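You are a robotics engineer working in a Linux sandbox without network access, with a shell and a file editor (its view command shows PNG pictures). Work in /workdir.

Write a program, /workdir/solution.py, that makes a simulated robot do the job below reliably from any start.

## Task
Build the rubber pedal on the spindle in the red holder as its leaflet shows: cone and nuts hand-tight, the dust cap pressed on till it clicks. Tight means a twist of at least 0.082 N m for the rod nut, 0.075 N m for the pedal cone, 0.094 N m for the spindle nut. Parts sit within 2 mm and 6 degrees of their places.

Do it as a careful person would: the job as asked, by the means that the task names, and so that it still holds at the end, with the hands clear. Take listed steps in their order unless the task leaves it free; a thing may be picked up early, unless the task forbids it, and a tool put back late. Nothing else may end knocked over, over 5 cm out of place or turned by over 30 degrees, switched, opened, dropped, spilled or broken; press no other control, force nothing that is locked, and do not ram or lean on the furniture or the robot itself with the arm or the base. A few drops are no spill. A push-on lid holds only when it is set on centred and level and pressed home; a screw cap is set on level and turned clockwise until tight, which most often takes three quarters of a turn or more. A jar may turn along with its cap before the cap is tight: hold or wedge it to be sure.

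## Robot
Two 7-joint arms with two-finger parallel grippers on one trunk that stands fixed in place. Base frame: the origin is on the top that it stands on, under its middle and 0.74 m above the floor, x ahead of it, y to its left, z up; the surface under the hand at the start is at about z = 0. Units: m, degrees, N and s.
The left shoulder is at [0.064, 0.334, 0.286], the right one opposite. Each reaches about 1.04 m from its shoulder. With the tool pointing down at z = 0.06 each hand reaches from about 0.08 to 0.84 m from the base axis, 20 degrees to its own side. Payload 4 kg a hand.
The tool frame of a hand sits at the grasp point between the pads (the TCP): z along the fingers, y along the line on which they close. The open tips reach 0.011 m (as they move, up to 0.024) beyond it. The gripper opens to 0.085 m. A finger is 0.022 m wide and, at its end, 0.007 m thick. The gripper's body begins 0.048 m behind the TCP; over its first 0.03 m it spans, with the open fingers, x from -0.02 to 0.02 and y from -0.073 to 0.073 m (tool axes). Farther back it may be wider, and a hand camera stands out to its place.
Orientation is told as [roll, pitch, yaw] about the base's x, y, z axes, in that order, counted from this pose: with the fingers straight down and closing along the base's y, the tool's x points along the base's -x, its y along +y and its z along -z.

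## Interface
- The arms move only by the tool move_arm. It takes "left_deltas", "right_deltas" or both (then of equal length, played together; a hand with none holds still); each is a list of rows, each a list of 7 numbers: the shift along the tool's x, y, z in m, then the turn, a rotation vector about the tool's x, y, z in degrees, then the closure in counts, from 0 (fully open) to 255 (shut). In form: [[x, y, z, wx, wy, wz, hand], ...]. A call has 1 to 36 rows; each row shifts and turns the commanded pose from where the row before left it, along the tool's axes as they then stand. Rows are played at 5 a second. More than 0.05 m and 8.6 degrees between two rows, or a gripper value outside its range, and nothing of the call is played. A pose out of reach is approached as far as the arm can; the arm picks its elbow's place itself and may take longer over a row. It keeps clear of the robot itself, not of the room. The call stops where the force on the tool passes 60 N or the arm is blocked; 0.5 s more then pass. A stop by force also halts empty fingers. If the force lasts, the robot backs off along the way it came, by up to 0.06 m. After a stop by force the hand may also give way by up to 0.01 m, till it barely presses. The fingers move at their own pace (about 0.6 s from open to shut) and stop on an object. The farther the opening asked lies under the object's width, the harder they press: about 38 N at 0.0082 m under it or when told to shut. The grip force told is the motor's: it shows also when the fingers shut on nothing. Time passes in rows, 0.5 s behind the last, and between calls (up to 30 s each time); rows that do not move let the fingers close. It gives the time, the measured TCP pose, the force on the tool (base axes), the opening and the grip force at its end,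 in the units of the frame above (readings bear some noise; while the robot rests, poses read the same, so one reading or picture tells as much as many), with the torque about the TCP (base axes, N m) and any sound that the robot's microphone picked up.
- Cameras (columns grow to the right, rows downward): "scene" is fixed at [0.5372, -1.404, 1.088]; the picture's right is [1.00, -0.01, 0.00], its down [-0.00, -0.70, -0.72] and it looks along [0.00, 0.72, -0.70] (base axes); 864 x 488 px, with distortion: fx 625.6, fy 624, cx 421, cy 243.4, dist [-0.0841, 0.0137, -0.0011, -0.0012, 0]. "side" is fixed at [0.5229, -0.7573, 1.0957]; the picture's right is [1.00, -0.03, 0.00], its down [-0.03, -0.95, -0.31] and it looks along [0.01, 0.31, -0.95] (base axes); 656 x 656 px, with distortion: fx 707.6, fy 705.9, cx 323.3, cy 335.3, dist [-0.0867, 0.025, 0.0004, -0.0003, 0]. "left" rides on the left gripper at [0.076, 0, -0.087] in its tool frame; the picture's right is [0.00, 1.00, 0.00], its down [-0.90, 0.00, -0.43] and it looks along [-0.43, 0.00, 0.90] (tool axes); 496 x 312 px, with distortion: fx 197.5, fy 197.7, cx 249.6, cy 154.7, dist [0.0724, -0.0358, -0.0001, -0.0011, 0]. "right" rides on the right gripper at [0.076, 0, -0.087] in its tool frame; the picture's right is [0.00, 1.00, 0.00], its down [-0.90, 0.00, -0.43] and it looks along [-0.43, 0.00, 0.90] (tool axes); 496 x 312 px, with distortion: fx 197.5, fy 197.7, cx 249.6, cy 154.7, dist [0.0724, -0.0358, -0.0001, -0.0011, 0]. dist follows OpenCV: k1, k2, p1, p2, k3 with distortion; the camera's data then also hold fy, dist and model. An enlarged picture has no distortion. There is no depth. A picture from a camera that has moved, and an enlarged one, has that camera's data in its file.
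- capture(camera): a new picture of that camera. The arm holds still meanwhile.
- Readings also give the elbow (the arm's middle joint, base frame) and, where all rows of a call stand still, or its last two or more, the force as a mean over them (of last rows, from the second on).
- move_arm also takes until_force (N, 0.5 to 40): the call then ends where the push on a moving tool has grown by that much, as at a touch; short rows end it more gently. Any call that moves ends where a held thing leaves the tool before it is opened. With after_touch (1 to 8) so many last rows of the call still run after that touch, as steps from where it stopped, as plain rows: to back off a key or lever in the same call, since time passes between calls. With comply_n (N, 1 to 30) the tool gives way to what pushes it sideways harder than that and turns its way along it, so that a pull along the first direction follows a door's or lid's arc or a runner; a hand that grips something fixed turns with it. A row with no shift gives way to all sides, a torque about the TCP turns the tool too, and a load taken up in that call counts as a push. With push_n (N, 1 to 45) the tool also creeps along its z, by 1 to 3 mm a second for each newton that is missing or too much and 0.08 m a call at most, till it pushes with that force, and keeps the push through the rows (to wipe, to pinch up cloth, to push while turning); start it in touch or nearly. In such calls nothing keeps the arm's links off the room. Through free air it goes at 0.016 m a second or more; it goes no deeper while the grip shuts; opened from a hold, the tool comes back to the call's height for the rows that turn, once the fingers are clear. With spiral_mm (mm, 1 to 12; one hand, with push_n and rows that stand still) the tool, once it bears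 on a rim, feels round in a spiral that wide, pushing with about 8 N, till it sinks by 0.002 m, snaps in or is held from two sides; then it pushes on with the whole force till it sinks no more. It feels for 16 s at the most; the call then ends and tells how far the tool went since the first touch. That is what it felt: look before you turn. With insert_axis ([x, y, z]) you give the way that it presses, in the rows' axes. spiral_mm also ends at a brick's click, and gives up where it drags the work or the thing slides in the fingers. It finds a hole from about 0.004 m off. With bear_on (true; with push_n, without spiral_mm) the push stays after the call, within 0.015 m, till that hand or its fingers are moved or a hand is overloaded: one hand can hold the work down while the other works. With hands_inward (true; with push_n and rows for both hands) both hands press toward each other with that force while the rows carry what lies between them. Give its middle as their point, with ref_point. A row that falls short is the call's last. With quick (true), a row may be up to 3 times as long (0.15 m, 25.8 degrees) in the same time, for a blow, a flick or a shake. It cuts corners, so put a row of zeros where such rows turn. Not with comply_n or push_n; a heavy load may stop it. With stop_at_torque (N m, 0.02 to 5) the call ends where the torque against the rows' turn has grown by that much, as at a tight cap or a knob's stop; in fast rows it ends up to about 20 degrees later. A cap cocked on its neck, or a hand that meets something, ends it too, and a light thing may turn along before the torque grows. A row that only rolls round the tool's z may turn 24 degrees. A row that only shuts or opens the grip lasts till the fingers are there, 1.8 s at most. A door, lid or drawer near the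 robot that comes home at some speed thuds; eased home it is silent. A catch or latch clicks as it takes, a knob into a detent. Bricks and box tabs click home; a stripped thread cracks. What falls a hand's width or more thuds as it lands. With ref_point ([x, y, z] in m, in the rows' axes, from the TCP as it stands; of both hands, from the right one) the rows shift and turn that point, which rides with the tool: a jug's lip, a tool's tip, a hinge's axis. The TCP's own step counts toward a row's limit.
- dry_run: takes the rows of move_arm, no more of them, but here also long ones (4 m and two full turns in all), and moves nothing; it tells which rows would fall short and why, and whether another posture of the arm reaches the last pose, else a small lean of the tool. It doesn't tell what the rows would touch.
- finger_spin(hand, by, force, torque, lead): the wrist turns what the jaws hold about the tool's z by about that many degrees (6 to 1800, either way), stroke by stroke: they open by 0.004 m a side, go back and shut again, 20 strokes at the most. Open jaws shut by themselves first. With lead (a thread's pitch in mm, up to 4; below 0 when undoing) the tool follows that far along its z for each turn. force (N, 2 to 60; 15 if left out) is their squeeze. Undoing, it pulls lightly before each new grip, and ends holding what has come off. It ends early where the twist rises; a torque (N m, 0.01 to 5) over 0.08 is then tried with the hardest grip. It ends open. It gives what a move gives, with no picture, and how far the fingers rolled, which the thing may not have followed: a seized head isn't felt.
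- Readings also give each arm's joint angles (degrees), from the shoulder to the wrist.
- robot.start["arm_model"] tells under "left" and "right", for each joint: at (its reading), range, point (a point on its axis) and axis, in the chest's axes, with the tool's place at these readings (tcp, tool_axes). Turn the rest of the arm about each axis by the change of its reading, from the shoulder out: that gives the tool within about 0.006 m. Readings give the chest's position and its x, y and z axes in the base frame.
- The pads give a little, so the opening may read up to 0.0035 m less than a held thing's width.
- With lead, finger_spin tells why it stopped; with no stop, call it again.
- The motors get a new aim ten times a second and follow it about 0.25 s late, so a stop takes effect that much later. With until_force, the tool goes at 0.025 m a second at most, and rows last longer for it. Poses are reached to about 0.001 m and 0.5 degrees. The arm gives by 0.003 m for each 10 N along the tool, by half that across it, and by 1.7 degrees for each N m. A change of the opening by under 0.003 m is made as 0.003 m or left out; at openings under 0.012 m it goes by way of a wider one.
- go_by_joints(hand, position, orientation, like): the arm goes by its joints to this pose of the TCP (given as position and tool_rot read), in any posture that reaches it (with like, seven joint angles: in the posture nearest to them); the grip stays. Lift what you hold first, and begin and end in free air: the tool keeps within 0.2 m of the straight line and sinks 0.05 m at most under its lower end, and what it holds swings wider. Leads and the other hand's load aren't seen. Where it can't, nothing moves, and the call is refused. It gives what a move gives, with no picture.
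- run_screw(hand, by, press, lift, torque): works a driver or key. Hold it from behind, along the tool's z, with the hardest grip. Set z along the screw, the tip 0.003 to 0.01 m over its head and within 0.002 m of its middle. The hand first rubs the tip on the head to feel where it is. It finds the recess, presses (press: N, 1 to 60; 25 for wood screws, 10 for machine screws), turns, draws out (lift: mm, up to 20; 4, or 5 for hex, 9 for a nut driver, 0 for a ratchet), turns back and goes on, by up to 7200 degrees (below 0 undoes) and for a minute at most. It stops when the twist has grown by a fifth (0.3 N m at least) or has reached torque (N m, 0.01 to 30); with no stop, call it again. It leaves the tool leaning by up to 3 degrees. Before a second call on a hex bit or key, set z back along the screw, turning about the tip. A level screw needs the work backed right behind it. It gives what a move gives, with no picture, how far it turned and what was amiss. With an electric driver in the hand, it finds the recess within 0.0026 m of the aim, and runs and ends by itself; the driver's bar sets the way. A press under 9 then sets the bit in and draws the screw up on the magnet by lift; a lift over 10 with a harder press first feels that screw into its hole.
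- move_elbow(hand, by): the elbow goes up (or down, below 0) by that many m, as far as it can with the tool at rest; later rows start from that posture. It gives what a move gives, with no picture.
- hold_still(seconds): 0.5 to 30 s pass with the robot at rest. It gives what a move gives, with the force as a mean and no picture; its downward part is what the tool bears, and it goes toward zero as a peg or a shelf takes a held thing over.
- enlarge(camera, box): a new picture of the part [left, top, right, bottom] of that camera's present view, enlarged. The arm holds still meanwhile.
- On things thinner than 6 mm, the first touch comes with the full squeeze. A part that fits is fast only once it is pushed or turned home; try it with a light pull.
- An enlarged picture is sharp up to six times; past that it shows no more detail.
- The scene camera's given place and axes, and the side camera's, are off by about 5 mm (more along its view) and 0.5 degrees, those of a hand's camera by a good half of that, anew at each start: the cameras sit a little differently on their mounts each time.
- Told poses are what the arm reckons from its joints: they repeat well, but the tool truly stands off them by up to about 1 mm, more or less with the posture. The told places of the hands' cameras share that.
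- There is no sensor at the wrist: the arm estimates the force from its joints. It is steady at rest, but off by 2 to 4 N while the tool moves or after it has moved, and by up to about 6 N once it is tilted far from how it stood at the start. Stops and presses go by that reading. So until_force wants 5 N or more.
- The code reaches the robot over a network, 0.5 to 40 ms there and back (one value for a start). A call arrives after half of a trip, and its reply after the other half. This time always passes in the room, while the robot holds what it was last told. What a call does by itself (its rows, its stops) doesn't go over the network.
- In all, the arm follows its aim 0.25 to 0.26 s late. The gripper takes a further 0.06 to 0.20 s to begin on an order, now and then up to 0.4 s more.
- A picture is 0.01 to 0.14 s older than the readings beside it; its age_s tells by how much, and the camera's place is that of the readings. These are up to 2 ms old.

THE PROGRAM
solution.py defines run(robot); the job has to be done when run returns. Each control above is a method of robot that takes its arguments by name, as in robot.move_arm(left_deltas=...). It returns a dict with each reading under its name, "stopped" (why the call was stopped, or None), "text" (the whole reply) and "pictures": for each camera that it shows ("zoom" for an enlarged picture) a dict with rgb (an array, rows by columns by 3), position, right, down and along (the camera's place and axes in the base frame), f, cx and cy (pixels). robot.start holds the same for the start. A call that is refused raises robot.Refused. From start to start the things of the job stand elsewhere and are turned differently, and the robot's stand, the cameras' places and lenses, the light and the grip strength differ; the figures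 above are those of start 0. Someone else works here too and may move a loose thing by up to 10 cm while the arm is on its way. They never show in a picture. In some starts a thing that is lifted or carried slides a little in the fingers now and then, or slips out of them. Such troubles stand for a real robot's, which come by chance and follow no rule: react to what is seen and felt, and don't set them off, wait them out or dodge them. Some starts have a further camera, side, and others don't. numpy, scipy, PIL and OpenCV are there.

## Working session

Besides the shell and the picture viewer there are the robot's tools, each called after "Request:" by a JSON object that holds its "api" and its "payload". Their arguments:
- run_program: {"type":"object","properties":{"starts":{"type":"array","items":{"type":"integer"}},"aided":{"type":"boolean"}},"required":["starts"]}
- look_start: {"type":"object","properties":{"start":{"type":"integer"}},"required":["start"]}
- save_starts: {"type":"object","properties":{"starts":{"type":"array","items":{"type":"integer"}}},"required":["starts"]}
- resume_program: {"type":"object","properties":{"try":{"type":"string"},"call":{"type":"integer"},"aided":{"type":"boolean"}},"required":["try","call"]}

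Start 0 reads:
time_s: 0.0
left_position: [0.4586, -0.0338, 0.4022]
left_tool_rot: [-0.1, -0.1, 0.0]
left_ft_force: [0.0, 0.0, 0.0]
left_wrist_torque: [0.0, 0.0, 0.0]
left_finger_gap: 0.0853
left_grasp_force: 0.0
left_joint angles: [41.2, 33.9, -2.6, 42.0, 1.5, 104.0, 137.0]
left_elbow: [0.2401, 0.179, 0.6348]
right_position: [0.4102, -0.474, 0.3711]
right_tool_rot: [0.1, 0.0, -0.1]
right_ft_force: [0.0, 0.0, 0.0]
right_wrist_torque: [0.0, 0.0, 0.0]
right_finger_gap: 0.0853
right_grasp_force: 0.0
right_joint angles: [25.8, 12.7, 61.8, 86.4, -11.2, 87.6, -144.2]
right_elbow: [0.152, -0.2951, 0.6952]
chest position: [-0.0002, -0.0, 0.2857]
chest axes: [[1.0, 0.0, 0.0], [0.0, 1.0, 0.0], [0.0, 0.0, 1.0]]
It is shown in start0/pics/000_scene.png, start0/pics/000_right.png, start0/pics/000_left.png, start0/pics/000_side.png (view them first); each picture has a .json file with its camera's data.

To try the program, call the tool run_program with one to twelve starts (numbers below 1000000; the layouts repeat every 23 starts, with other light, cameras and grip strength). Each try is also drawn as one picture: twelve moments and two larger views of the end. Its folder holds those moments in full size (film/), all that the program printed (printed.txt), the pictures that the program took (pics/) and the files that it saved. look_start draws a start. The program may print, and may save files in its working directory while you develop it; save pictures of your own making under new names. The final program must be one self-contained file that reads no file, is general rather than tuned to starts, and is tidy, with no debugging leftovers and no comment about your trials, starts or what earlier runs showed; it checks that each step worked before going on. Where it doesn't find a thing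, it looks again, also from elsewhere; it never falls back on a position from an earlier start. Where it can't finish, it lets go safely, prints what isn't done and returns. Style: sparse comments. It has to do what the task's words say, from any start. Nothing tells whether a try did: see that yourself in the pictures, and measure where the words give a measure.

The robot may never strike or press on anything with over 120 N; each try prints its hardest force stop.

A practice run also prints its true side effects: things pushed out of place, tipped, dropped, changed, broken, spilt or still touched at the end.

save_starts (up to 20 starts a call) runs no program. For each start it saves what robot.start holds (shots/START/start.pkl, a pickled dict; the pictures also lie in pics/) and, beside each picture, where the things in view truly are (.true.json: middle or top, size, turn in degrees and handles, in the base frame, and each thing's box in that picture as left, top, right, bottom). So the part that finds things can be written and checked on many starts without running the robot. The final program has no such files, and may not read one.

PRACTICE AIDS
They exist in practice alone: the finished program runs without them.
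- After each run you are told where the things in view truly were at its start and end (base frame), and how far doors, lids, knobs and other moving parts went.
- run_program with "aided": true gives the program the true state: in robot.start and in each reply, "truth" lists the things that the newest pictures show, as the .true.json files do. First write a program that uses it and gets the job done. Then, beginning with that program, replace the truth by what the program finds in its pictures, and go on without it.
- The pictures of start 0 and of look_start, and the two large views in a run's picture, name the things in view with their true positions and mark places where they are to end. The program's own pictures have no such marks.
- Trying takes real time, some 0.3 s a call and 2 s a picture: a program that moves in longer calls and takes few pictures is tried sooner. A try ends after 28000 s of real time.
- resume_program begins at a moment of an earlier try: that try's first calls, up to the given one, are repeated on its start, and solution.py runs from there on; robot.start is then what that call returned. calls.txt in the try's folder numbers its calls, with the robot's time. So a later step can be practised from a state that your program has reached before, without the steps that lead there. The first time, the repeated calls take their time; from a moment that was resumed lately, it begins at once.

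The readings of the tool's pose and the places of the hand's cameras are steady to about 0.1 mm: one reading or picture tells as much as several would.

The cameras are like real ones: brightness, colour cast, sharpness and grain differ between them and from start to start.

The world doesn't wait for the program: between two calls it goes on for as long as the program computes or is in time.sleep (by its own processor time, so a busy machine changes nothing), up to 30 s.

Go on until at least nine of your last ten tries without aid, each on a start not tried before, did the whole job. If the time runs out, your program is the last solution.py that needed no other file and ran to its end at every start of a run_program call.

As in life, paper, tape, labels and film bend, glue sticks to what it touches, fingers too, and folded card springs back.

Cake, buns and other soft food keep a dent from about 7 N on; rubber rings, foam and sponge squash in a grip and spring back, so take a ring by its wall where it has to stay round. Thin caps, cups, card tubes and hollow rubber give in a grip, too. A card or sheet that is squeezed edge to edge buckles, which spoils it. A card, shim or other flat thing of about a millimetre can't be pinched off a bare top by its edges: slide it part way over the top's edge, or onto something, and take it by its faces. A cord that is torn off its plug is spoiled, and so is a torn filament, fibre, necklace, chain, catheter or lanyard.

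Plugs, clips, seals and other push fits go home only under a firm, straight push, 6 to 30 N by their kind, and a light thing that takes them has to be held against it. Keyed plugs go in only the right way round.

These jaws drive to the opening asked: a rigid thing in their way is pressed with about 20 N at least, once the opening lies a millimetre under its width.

```bash
cd /workdir; ls -laR . | head -50; cat start0/pics/*.json; nproc; free -g; python3 -c "import cv2, numpy, scipy; print(cv2.__version__, numpy.__version__, scipy.__version__)"; python3 --version
```

```text
.:
total 16
drwxr-xr-x  4 agent agent 4096 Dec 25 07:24 .
drwxr-xr-x 22 root  root  4096 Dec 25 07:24 ..
drwxr-xr-x  2 agent agent 4096 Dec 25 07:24 pics
drwxr-xr-x  3 agent agent 4096 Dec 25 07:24 start0

./pics:
total 8
drwxr-xr-x 2 agent agent 4096 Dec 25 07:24 .
drwxr-xr-x 4 agent agent 4096 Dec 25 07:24 ..

./start0:
total 12
drwxr-xr-x 3 agent agent 4096 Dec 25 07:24 .
drwxr-xr-x 4 agent agent 4096 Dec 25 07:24 ..
drwxr-xr-x 2 agent agent 4096 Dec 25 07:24 pics

./start0/pics:
total 1744
drwxr-xr-x 2 agent agent   4096 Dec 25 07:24 .
drwxr-xr-x 3 agent agent   4096 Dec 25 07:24 ..
-rw-r--r-- 1 agent agent    275 Jan  1  1970 000_left.json
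-rw-r--r-- 1 agent agent 251367 Jan  1  1970 000_left.png
-rw-r--r-- 1 agent agent    277 Jan  1  1970 000_right.json
-rw-r--r-- 1 agent agent 243186 Jan  1  1970 000_right.png
-rw-r--r-- 1 agent agent    274 Jan  1  1970 000_scene.json
-rw-r--r-- 1 agent agent 698982 Jan  1  1970 000_scene.png
-rw-r--r-- 1 agent agent    275 Jan  1  1970 000_side.json
-rw-r--r-- 1 agent agent 559105 Jan  1  1970 000_side.png
{"position": [0.3827, -0.0332, 0.4891], "right": [0.0005, 1.0, -0.0019], "down": [0.9019, 0.0004, 0.432], "along": [0.432, -0.0019, -0.9019], "f": 197.5, "cx": 249.6, "cy": 154.7, "fy": 197.7, "dist": [0.0724, -0.0358, -0.0001, -0.0011, 0], "model": "radial", "age_s": 0.016}{"position": [0.3341, -0.4738, 0.4571], "right": [0.0021, 1.0, 0.0002], "down": [0.9024, -0.0019, 0.4308], "along": [0.4308, -0.0008, -0.9024], "f": 197.5, "cx": 249.6, "cy": 154.7, "fy": 197.7, "dist": [0.0724, -0.0358, -0.0001, -0.0011, 0], "model": "radial", "age_s": 0.041}{"position": [0.5372, -1.404, 1.088], "right": [1.0, -0.0068, 0.0], "down": [-0.0047, -0.6959, -0.7181], "along": [0.0049, 0.7181, -0.6959], "f": 625.6, "cx": 421.0, "cy": 243.4, "fy": 624.0, "dist": [-0.0841, 0.0137, -0.0011, -0.0012, 0], "model": "radial", "age_s": 0.027}{"position": [0.5229, -0.7573, 1.0957], "right": [0.9994, -0.0338, 0.0], "down": [-0.0321, -0.9498, -0.3112], "along": [0.0105, 0.311, -0.9504], "f": 707.6, "cx": 323.3, "cy": 335.3, "fy": 705.9, "dist": [-0.0867, 0.025, 0.0004, -0.0003, 0], "model": "radial", "age_s": 0.04}2
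               total        used        free      shared  buff/cache   available
Mem:               3           0           3           0           0           3
Swap:              0           0           0
4.12.0 2.3.5 1.16.1
Python 3.13.15
```

View /workdir/start0/pics/000_scene.png

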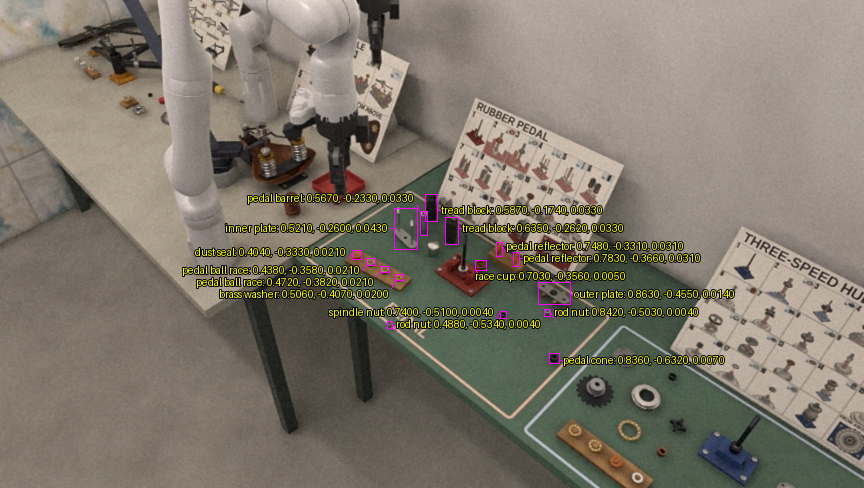

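View /workdir/start0/pics/000_side.png

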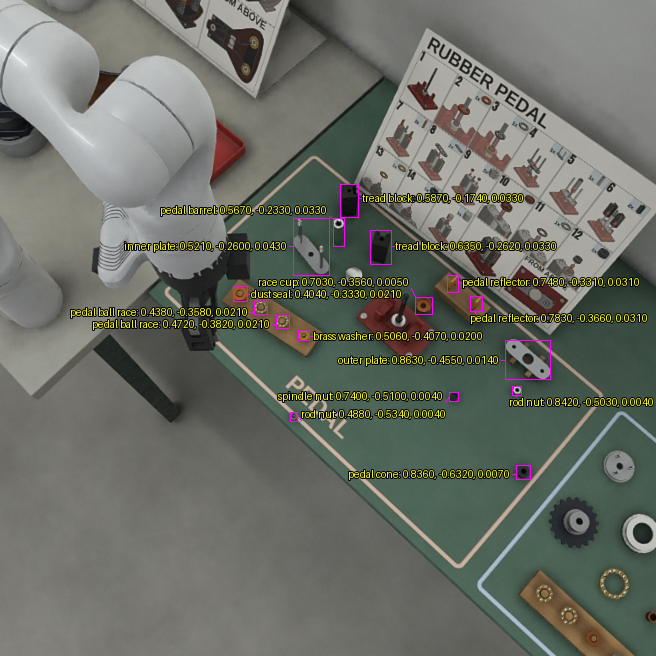

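View /workdir/start0/pics/000_left.png

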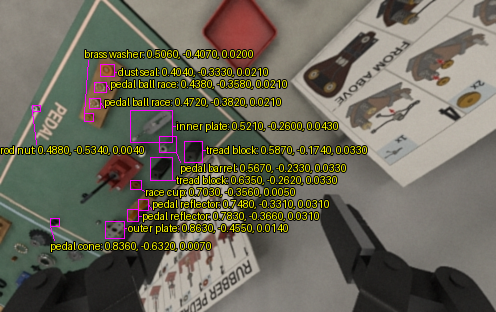

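View /workdir/start0/pics/000_right.png

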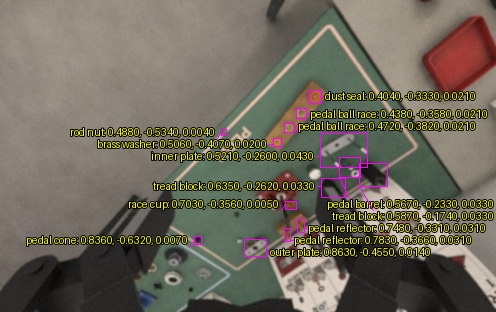

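Request:
{"api": "save_starts", "payload": {"starts": [0,1,2,3,4,5,6,7,8,9,10,11,12,13,14,15,16,17,18,19]}}

```text
shots/0: start.pkl, pics/000_scene.true.json, pics/000_right.true.json, pics/000_left.true.json, pics/000_side.true.json
shots/1: start.pkl, pics/000_scene.true.json, pics/000_right.true.json, pics/000_left.true.json, pics/000_side.true.json
shots/2: start.pkl, pics/000_scene.true.json, pics/000_right.true.json, pics/000_left.true.json, pics/000_side.true.json
shots/3: start.pkl, pics/000_scene.true.json, pics/000_right.true.json, pics/000_left.true.json, pics/000_side.true.json
shots/4: start.pkl, pics/000_scene.true.json, pics/000_right.true.json, pics/000_left.true.json, pics/000_side.true.json
shots/5: start.pkl, pics/000_scene.true.json, pics/000_right.true.json, pics/000_left.true.json, pics/000_side.true.json
shots/6: start.pkl, pics/000_scene.true.json, pics/000_right.true.json, pics/000_left.true.json, pics/000_side.true.json
shots/7: start.pkl, pics/000_scene.true.json, pics/000_right.true.json, pics/000_left.true.json, pics/000_side.true.json
shots/8: start.pkl, pics/000_scene.true.json, pics/000_right.true.json, pics/000_left.true.json, pics/000_side.true.json
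shots/9: start.pkl, pics/000_scene.true.json, pics/000_right.true.json, pics/000_left.true.json, pics/000_side.true.json
shots/10: start.pkl, pics/000_scene.true.json, pics/000_right.true.json, pics/000_left.true.json, pics/000_side.true.json
shots/11: start.pkl, pics/000_scene.true.json, pics/000_right.true.json, pics/000_left.true.json, pics/000_side.true.json
shots/12: start.pkl, pics/000_scene.true.json, pics/000_right.true.json, pics/000_left.true.json, pics/000_side.true.json
shots/13: start.pkl, pics/000_scene.true.json, pics/000_right.true.json, pics/000_left.true.json, pics/000_side.true.json
shots/14: start.pkl, pics/000_scene.true.json, pics/000_right.true.json, pics/000_left.true.json, pics/000_side.true.json
shots/15: start.pkl, pics/000_scene.true.json, pics/000_right.true.json, pics/000_left.true.json, pics/000_side.true.json
shots/16: start.pkl, pics/000_scene.true.json, pics/000_right.true.json, pics/000_left.true.json, pics/000_side.true.json
shots/17: start.pkl, pics/000_scene.true.json, pics/000_right.true.json, pics/000_left.true.json, pics/000_side.true.json
shots/18: start.pkl, pics/000_scene.true.json, pics/000_right.true.json, pics/000_left.true.json, pics/000_side.true.json
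shots/19: start.pkl, pics/000_scene.true.json, pics/000_right.true.json, pics/000_left.true.json, pics/000_side.true.json
```

```bash
cd /workdir; cat > solution.py <<'E'
import numpy as np
def run(robot):
    print({k:v for k,v in robot.start.items() if k!='pictures'})
    r=robot.enlarge(camera='scene',box=[430,90,640,260])
    print(r['text'])
    print({k:v for k,v in r['pictures']['zoom'].items() if k!='rgb'}, r['pictures']['zoom']['rgb'].shape)
    r=robot.enlarge(camera='side',box=[350,20,656,326])
    for b in ([390,40,500,150],[470,70,580,180],[545,120,655,230],[350,100,460,210],[430,150,540,260],[510,200,620,310]):
        r=robot.enlarge(camera='side',box=b)
    for b in ([210,260,330,380],[280,170,400,290],[350,260,490,380],[480,320,580,420]):
        r=robot.enlarge(camera='side',box=b)
    print(dir(robot))
E
```

```text
(no output)
```

Request:
{"api": "run_program", "payload": {"starts": [0], "aided": true}}

```text
start 0: the program ran to its end; ended at 0 s after 12 calls; force stops 0; side effects: none; picture: runs/002_start0/film.png
truly, at the start (base frame, m): dust seal middle [0.404, -0.333, 0.021], turned -36.0 degrees; pedal ball race middle [0.438, -0.358, 0.021], turned -36.0 degrees; inner plate middle [0.521, -0.26, 0.043], turned -55.0 degrees; pedal barrel middle [0.567, -0.233, 0.033], turned -3.0 degrees; tread block middle [0.587, -0.174, 0.033], turned 4.0 degrees; tread block middle [0.635, -0.262, 0.033], turned 73.0 degrees; pedal reflector middle [0.748, -0.331, 0.031], turned -46.0 degrees; pedal reflector middle [0.783, -0.366, 0.031], turned -46.0 degrees; outer plate middle [0.863, -0.455, 0.014], turned -45.0 degrees; race cup middle [0.703, -0.356, 0.005], turned -46.0 degrees; pedal ball race middle [0.472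, -0.382, 0.021], turned -36.0 degrees; brass washer middle [0.506, -0.407, 0.02], turned -36.0 degrees; rod nut middle [0.488, -0.534, 0.004], turned 63.0 degrees; rod nut middle [0.842, -0.503, 0.004], turned 98.0 degrees; pedal cone middle [0.836, -0.632, 0.007], turned -120.0 degrees; spindle nut middle [0.74, -0.51, 0.004], turned -163.0 degrees
truly, at the end (base frame, m): dust seal middle [0.404, -0.333, 0.021], turned -36.0 degrees; pedal ball race middle [0.438, -0.358, 0.021], turned -36.0 degrees; inner plate middle [0.521, -0.26, 0.043], turned -55.0 degrees; pedal barrel middle [0.567, -0.233, 0.033], turned -3.0 degrees; tread block middle [0.587, -0.174, 0.033], turned 4.0 degrees; tread block middle [0.635, -0.262, 0.033], turned 73.0 degrees; pedal reflector middle [0.748, -0.331, 0.031], turned -46.0 degrees; pedal reflector middle [0.783, -0.366, 0.031], turned -46.0 degrees; outer plate middle [0.863, -0.455, 0.014], turned -45.0 degrees; race cup middle [0.703, -0.356, 0.005], turned -46.0 degrees; pedal ball race middle [0.472, -0.382, 0.021], turned -36.0 degrees; brass washer middle [0.506, -0.407, 0.02], turned -36.0 degrees; rod nut middle [0.488, -0.534, 0.004], turned 63.0 degrees; rod nut middle [0.842, -0.503, 0.004], turned 98.0 degrees; pedal cone middle [0.836, -0.632, 0.007], turned -120.0 degrees; spindle nut middle [0.74, -0.51, 0.004], turned -163.0 degrees
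], 'size': [0.019, 0.019, 0.013], 'yaw': -120.0, 'tilt': 0, 'foot_top_z': [0.0, 0.014]}, {'name': 'spindle nut', 'centre': [0.74, -0.51, 0.004], 'size': [0.013, 0.015, 0.007], 'yaw': -163.0, 'tilt': 0, 'foot_top_z': [0.0, 0.007]}], 'arm_model': {'left': {'at': [41.24, 33.92, -2.56, 42.04, 1.48, 103.98, 136.99], 'range': [[-175.0, 175.0], [-126.0, 126.0], [-175.0, 175.0], [2.0, 145.0], [-175.0, 175.0], [-117.0, 117.0], [-175.0, 175.0]], 'point': [[0.06, 0.33, -0.1283], [0.0635, 0.334, 0.0], [0.156, 0.2615, 0.1746], [0.2399, 0.1794, 0.3494], [0.3834, 0.0369, 0.4002], [0.4584, -0.0333, 0.4259], [0.4585, -0.0336, 0.2585]], 'axis': [[0.0, 0.0, -1.0], [0.6592, 0.752, 0.0], [0.4196, -0.3678, 0.8299], [0.6864, 0.7268, -0.0249], [0.7094, -0.6616, 0.2431], [0.682, 0.7313, 0.0001], [0.0012, -0.001, -1.0]], 'slides': [False, False, False, False, False, False, False], 'tcp': [0.4587, -0.0337, 0.1164], 'tool_axes': [[-1.0, -0.0001, -0.0012], [-0.0001, 1.0, -0.001], [0.0012, -0.001, -1.0]]}, 'right': {'at': [25.76, 12.67, 61.78, 86.42, -11.21, 87.6, -144.17], 'range': [[-175.0, 175.0], [-126.0, 126.0], [-175.0, 175.0], [2.0, 145.0], [-175.0, 175.0], [-117.0, 117.0], [-175.0, 175.0]], 'point': [[0.06, -0.33, -0.1283], [0.0623, -0.3348, 0.0], [0.1067, -0.3205, 0.2053], [0.1518, -0.2954, 0.4093], [0.3241, -0.4124, 0.3992], [0.41, -0.4743, 0.3947], [0.4101, -0.474, 0.2273]], 'axis': [[0.0, 0.0, 1.0], [-0.4346, 0.9006, 0.0], [-0.1975, -0.0953, -0.9757], [0.5687, 0.7995, -0.1932], [-0.8093, 0.5859, 0.0425], [0.5865, 0.81, 0.001], [-0.0001, -0.0012, 1.0]], 'slides': [False, False, False, False, False, False, False], 'tcp': [0.4101, -0.4738, 0.0852], 'tool_axes': [[-1.0, 0.0013, -0.0001], [0.0013, 1.0, 0.0012], [0.0001, 0.0012, -1.0]]}}}
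2.81 times; it has an f, cx and cy of its own
{'position': array([ 0.5372, -1.404 ,  1.088 ]), 'right': array([ 1.    , -0.0068,  0.    ]), 'down': array([-0.0047, -0.6959, -0.7181]), 'along': array([ 0.0049,  0.7181, -0.6959]), 'f': 1759.0, 'cx': 106.1, 'cy': 438.8, 'age_s': 0.033} (486, 864, 3)
['Refused', '__class__', '__delattr__', '__dict__', '__dir__', '__doc__', '__eq__', '__firstlineno__', '__format__', '__ge__', '__getattr__', '__getattribute__', '__getstate__', '__gt__', '__hash__', '__init__', '__init_subclass__', '__le__', '__lt__', '__module__', '__ne__', '__new__', '__reduce__', '__reduce_ex__', '__repr__', '__setattr__', '__sizeof__', '__static_attributes__', '__str__', '__subclasshook__', '__weakref__', '_answer', '_n', 'start']
```

```bash
cd /workdir; ls -R runs | head -80; cat runs/002_start0/calls.txt; cat shots/0/pics/000_side.true.json; for i in $(seq 0 19); do ls shots/$i/pics | tr '\n' ' '; echo; done
```

```text
runs:
002_start0

runs/002_start0:
calls.txt
film
film.png
pics
printed.txt
solution.py

runs/002_start0/film:
00_0s.png
01_0s.png
02_0s.png
03_0s.png
04_0s.png
05_0s.png
06_0s.png
07_0s.png
08_0s.png
09_0s.png
10_0s.png
11_0s.png

runs/002_start0/pics:
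000_left.json
000_left.png
000_right.json
000_right.png
000_scene.json
000_scene.png
000_side.json
000_side.png
001_zoom.json
001_zoom.png
002_zoom.json
002_zoom.png
003_zoom.json
003_zoom.png
004_zoom.json
004_zoom.png
005_zoom.json
005_zoom.png
006_zoom.json
006_zoom.png
007_zoom.json
007_zoom.png
008_zoom.json
008_zoom.png
009_zoom.json
009_zoom.png
010_zoom.json
010_zoom.png
011_zoom.json
011_zoom.png
012_zoom.json
012_zoom.png
1 0.0 s enlarge
2 0.1 s enlarge
3 0.1 s enlarge
4 0.1 s enlarge
5 0.1 s enlarge
6 0.2 s enlarge
7 0.2 s enlarge
8 0.2 s enlarge
9 0.2 s enlarge
10 0.3 s enlarge
11 0.3 s enlarge
12 0.3 s enlarge
{"time_s": 0.0, "things": [{"name": "dust seal", "centre": [0.404, -0.333, 0.021], "size": [0.024, 0.024, 0.004], "yaw": -36.0, "tilt": 0, "foot_top_z": [0.019, 0.023], "box": [233, 286, 247, 301]}, {"name": "pedal ball race", "centre": [0.438, -0.358, 0.021], "size": [0.021, 0.021, 0.004], "yaw": -36.0, "tilt": 0, "foot_top_z": [0.019, 0.023], "box": [254, 301, 267, 314]}, {"name": "inner plate", "centre": [0.521, -0.26, 0.043], "size": [0.084, 0.026, 0.087], "yaw": -55.0, "tilt": 0, "foot_top_z": [0.0, 0.087], "box": [293, 218, 329, 275]}, {"name": "pedal barrel", "centre": [0.567, -0.233, 0.033], "size": [0.017, 0.017, 0.066], "yaw": -3.0, "tilt": 0, "foot_top_z": [0.0, 0.066], "box": [333, 218, 344, 246]}, {"name": "tread block", "centre": [0.587, -0.174, 0.033], "size": [0.025, 0.025, 0.066], "yaw": 4.0, "tilt": 0, "foot_top_z": [0.0, 0.066], "box": [340, 184, 358, 217]}, {"name": "tread block", "centre": [0.635, -0.262, 0.033], "size": [0.025, 0.025, 0.066], "yaw": 73.0, "tilt": 0, "foot_top_z": [0.0, 0.066], "box": [370, 230, 391, 264]}, {"name": "pedal reflector", "centre": [0.748, -0.331, 0.031], "size": [0.003, 0.015, 0.051], "yaw": -46.0, "tilt":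 0, "foot_top_z": [0.005, 0.056], "box": [447, 275, 458, 292]}, {"name": "pedal reflector", "centre": [0.783, -0.366, 0.031], "size": [0.003, 0.015, 0.051], "yaw": -46.0, "tilt": 0, "foot_top_z": [0.005, 0.056], "box": [470, 296, 482, 311]}, {"name": "outer plate", "centre": [0.863, -0.455, 0.014], "size": [0.084, 0.026, 0.003], "yaw": -45.0, "tilt": 0, "foot_top_z": [0.012, 0.015], "box": [505, 340, 550, 379]}, {"name": "race cup", "centre": [0.703, -0.356, 0.005], "size": [0.026, 0.026, 0.011], "yaw": -46.0, "tilt": 0, "foot_top_z": [0.0, 0.011], "box": [415, 297, 432, 314]}, {"name": "pedal ball race", "centre": [0.472, -0.382, 0.021], "size": [0.021, 0.021, 0.004], "yaw": -36.0, "tilt": 0, "foot_top_z": [0.019, 0.023], "box": [276, 315, 289, 328]}, {"name": "brass washer", "centre": [0.506, -0.407, 0.02], "size": [0.018, 0.018, 0.002], "yaw": -36.0, "tilt": 0, "foot_top_z": [0.019, 0.021], "box": [298, 330, 309, 340]}, {"name": "rod nut", "centre": [0.488, -0.534, 0.004], "size": [0.012, 0.014, 0.008], "yaw": 63.0, "tilt": 0, "foot_top_z": [0.0, 0.008], "box": [290, 412, 297, 421]}, {"name": "rod nut", "centre": [0.842, -0.503, 0.004], "size": [0.012, 0.014, 0.008], "yaw": 98.0, "tilt": 0, "foot_top_z": [0.0, 0.008], "box": [512, 386, 521, 395]}, {"name": "pedal cone", "centre": [0.836, -0.632, 0.007], "size": [0.019, 0.019, 0.013], "yaw": -120.0, "tilt": 0, "foot_top_z": [0.0, 0.014], "box": [516, 465, 530, 479]}, {"name": "spindle nut", "centre": [0.74, -0.51, 0.004], "size": [0.013, 0.015, 0.007], "yaw": -163.0, "tilt": 0, "foot_top_z": [0.0, 0.007], "box": [449, 392, 458, 401]}]}000_left.json 000_left.png 000_left.true.json 000_right.json 000_right.png 000_right.true.json 000_scene.json 000_scene.png 000_scene.true.json 000_side.json 000_side.png 000_side.true.json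 
000_left.json 000_left.png 000_left.true.json 000_right.json 000_right.png 000_right.true.json 000_scene.json 000_scene.png 000_scene.true.json 000_side.json 000_side.png 000_side.true.json 
000_left.json 000_left.png 000_left.true.json 000_right.json 000_right.png 000_right.true.json 000_scene.json 000_scene.png 000_scene.true.json 000_side.json 000_side.png 000_side.true.json 
000_left.json 000_left.png 000_left.true.json 000_right.json 000_right.png 000_right.true.json 000_scene.json 000_scene.png 000_scene.true.json 000_side.json 000_side.png 000_side.true.json 
000_left.json 000_left.png 000_left.true.json 000_right.json 000_right.png 000_right.true.json 000_scene.json 000_scene.png 000_scene.true.json 000_side.json 000_side.png 000_side.true.json 
000_left.json 000_left.png 000_left.true.json 000_right.json 000_right.png 000_right.true.json 000_scene.json 000_scene.png 000_scene.true.json 000_side.json 000_side.png 000_side.true.json 
000_left.json 000_left.png 000_left.true.json 000_right.json 000_right.png 000_right.true.json 000_scene.json 000_scene.png 000_scene.true.json 000_side.json 000_side.png 000_side.true.json 
000_left.json 000_left.png 000_left.true.json 000_right.json 000_right.png 000_right.true.json 000_scene.json 000_scene.png 000_scene.true.json 000_side.json 000_side.png 000_side.true.json 
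000_left.json 000_left.png 000_left.true.json 000_right.json 000_right.png 000_right.true.json 000_scene.json 000_scene.png 000_scene.true.json 000_side.json 000_side.png 000_side.true.json 
000_left.json 000_left.png 000_left.true.json 000_right.json 000_right.png 000_right.true.json 000_scene.json 000_scene.png 000_scene.true.json 000_side.json 000_side.png 000_side.true.json 
000_left.json 000_left.png 000_left.true.json 000_right.json 000_right.png 000_right.true.json 000_scene.json 000_scene.png 000_scene.true.json 000_side.json 000_side.png 000_side.true.json 
000_left.json 000_left.png 000_left.true.json 000_right.json 000_right.png 000_right.true.json 000_scene.json 000_scene.png 000_scene.true.json 000_side.json 000_side.png 000_side.true.json 
000_left.json 000_left.png 000_left.true.json 000_right.json 000_right.png 000_right.true.json 000_scene.json 000_scene.png 000_scene.true.json 000_side.json 000_side.png 000_side.true.json 
000_left.json 000_left.png 000_left.true.json 000_right.json 000_right.png 000_right.true.json 000_scene.json 000_scene.png 000_scene.true.json 000_side.json 000_side.png 000_side.true.json 
000_left.json 000_left.png 000_left.true.json 000_right.json 000_right.png 000_right.true.json 000_scene.json 000_scene.png 000_scene.true.json 000_side.json 000_side.png 000_side.true.json 
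000_left.json 000_left.png 000_left.true.json 000_right.json 000_right.png 000_right.true.json 000_scene.json 000_scene.png 000_scene.true.json 000_side.json 000_side.png 000_side.true.json 
000_left.json 000_left.png 000_left.true.json 000_right.json 000_right.png 000_right.true.json 000_scene.json 000_scene.png 000_scene.true.json 000_side.json 000_side.png 000_side.true.json 
000_left.json 000_left.png 000_left.true.json 000_right.json 000_right.png 000_right.true.json 000_scene.json 000_scene.png 000_scene.true.json 000_side.json 000_side.png 000_side.true.json 
000_left.json 000_left.png 000_left.true.json 000_right.json 000_right.png 000_right.true.json 000_scene.json 000_scene.png 000_scene.true.json 000_side.json 000_side.png 000_side.true.json 
000_left.json 000_left.png 000_left.true.json 000_right.json 000_right.png 000_right.true.json 000_scene.json 000_scene.png 000_scene.true.json 000_side.json 000_side.png 000_side.true.json 
```

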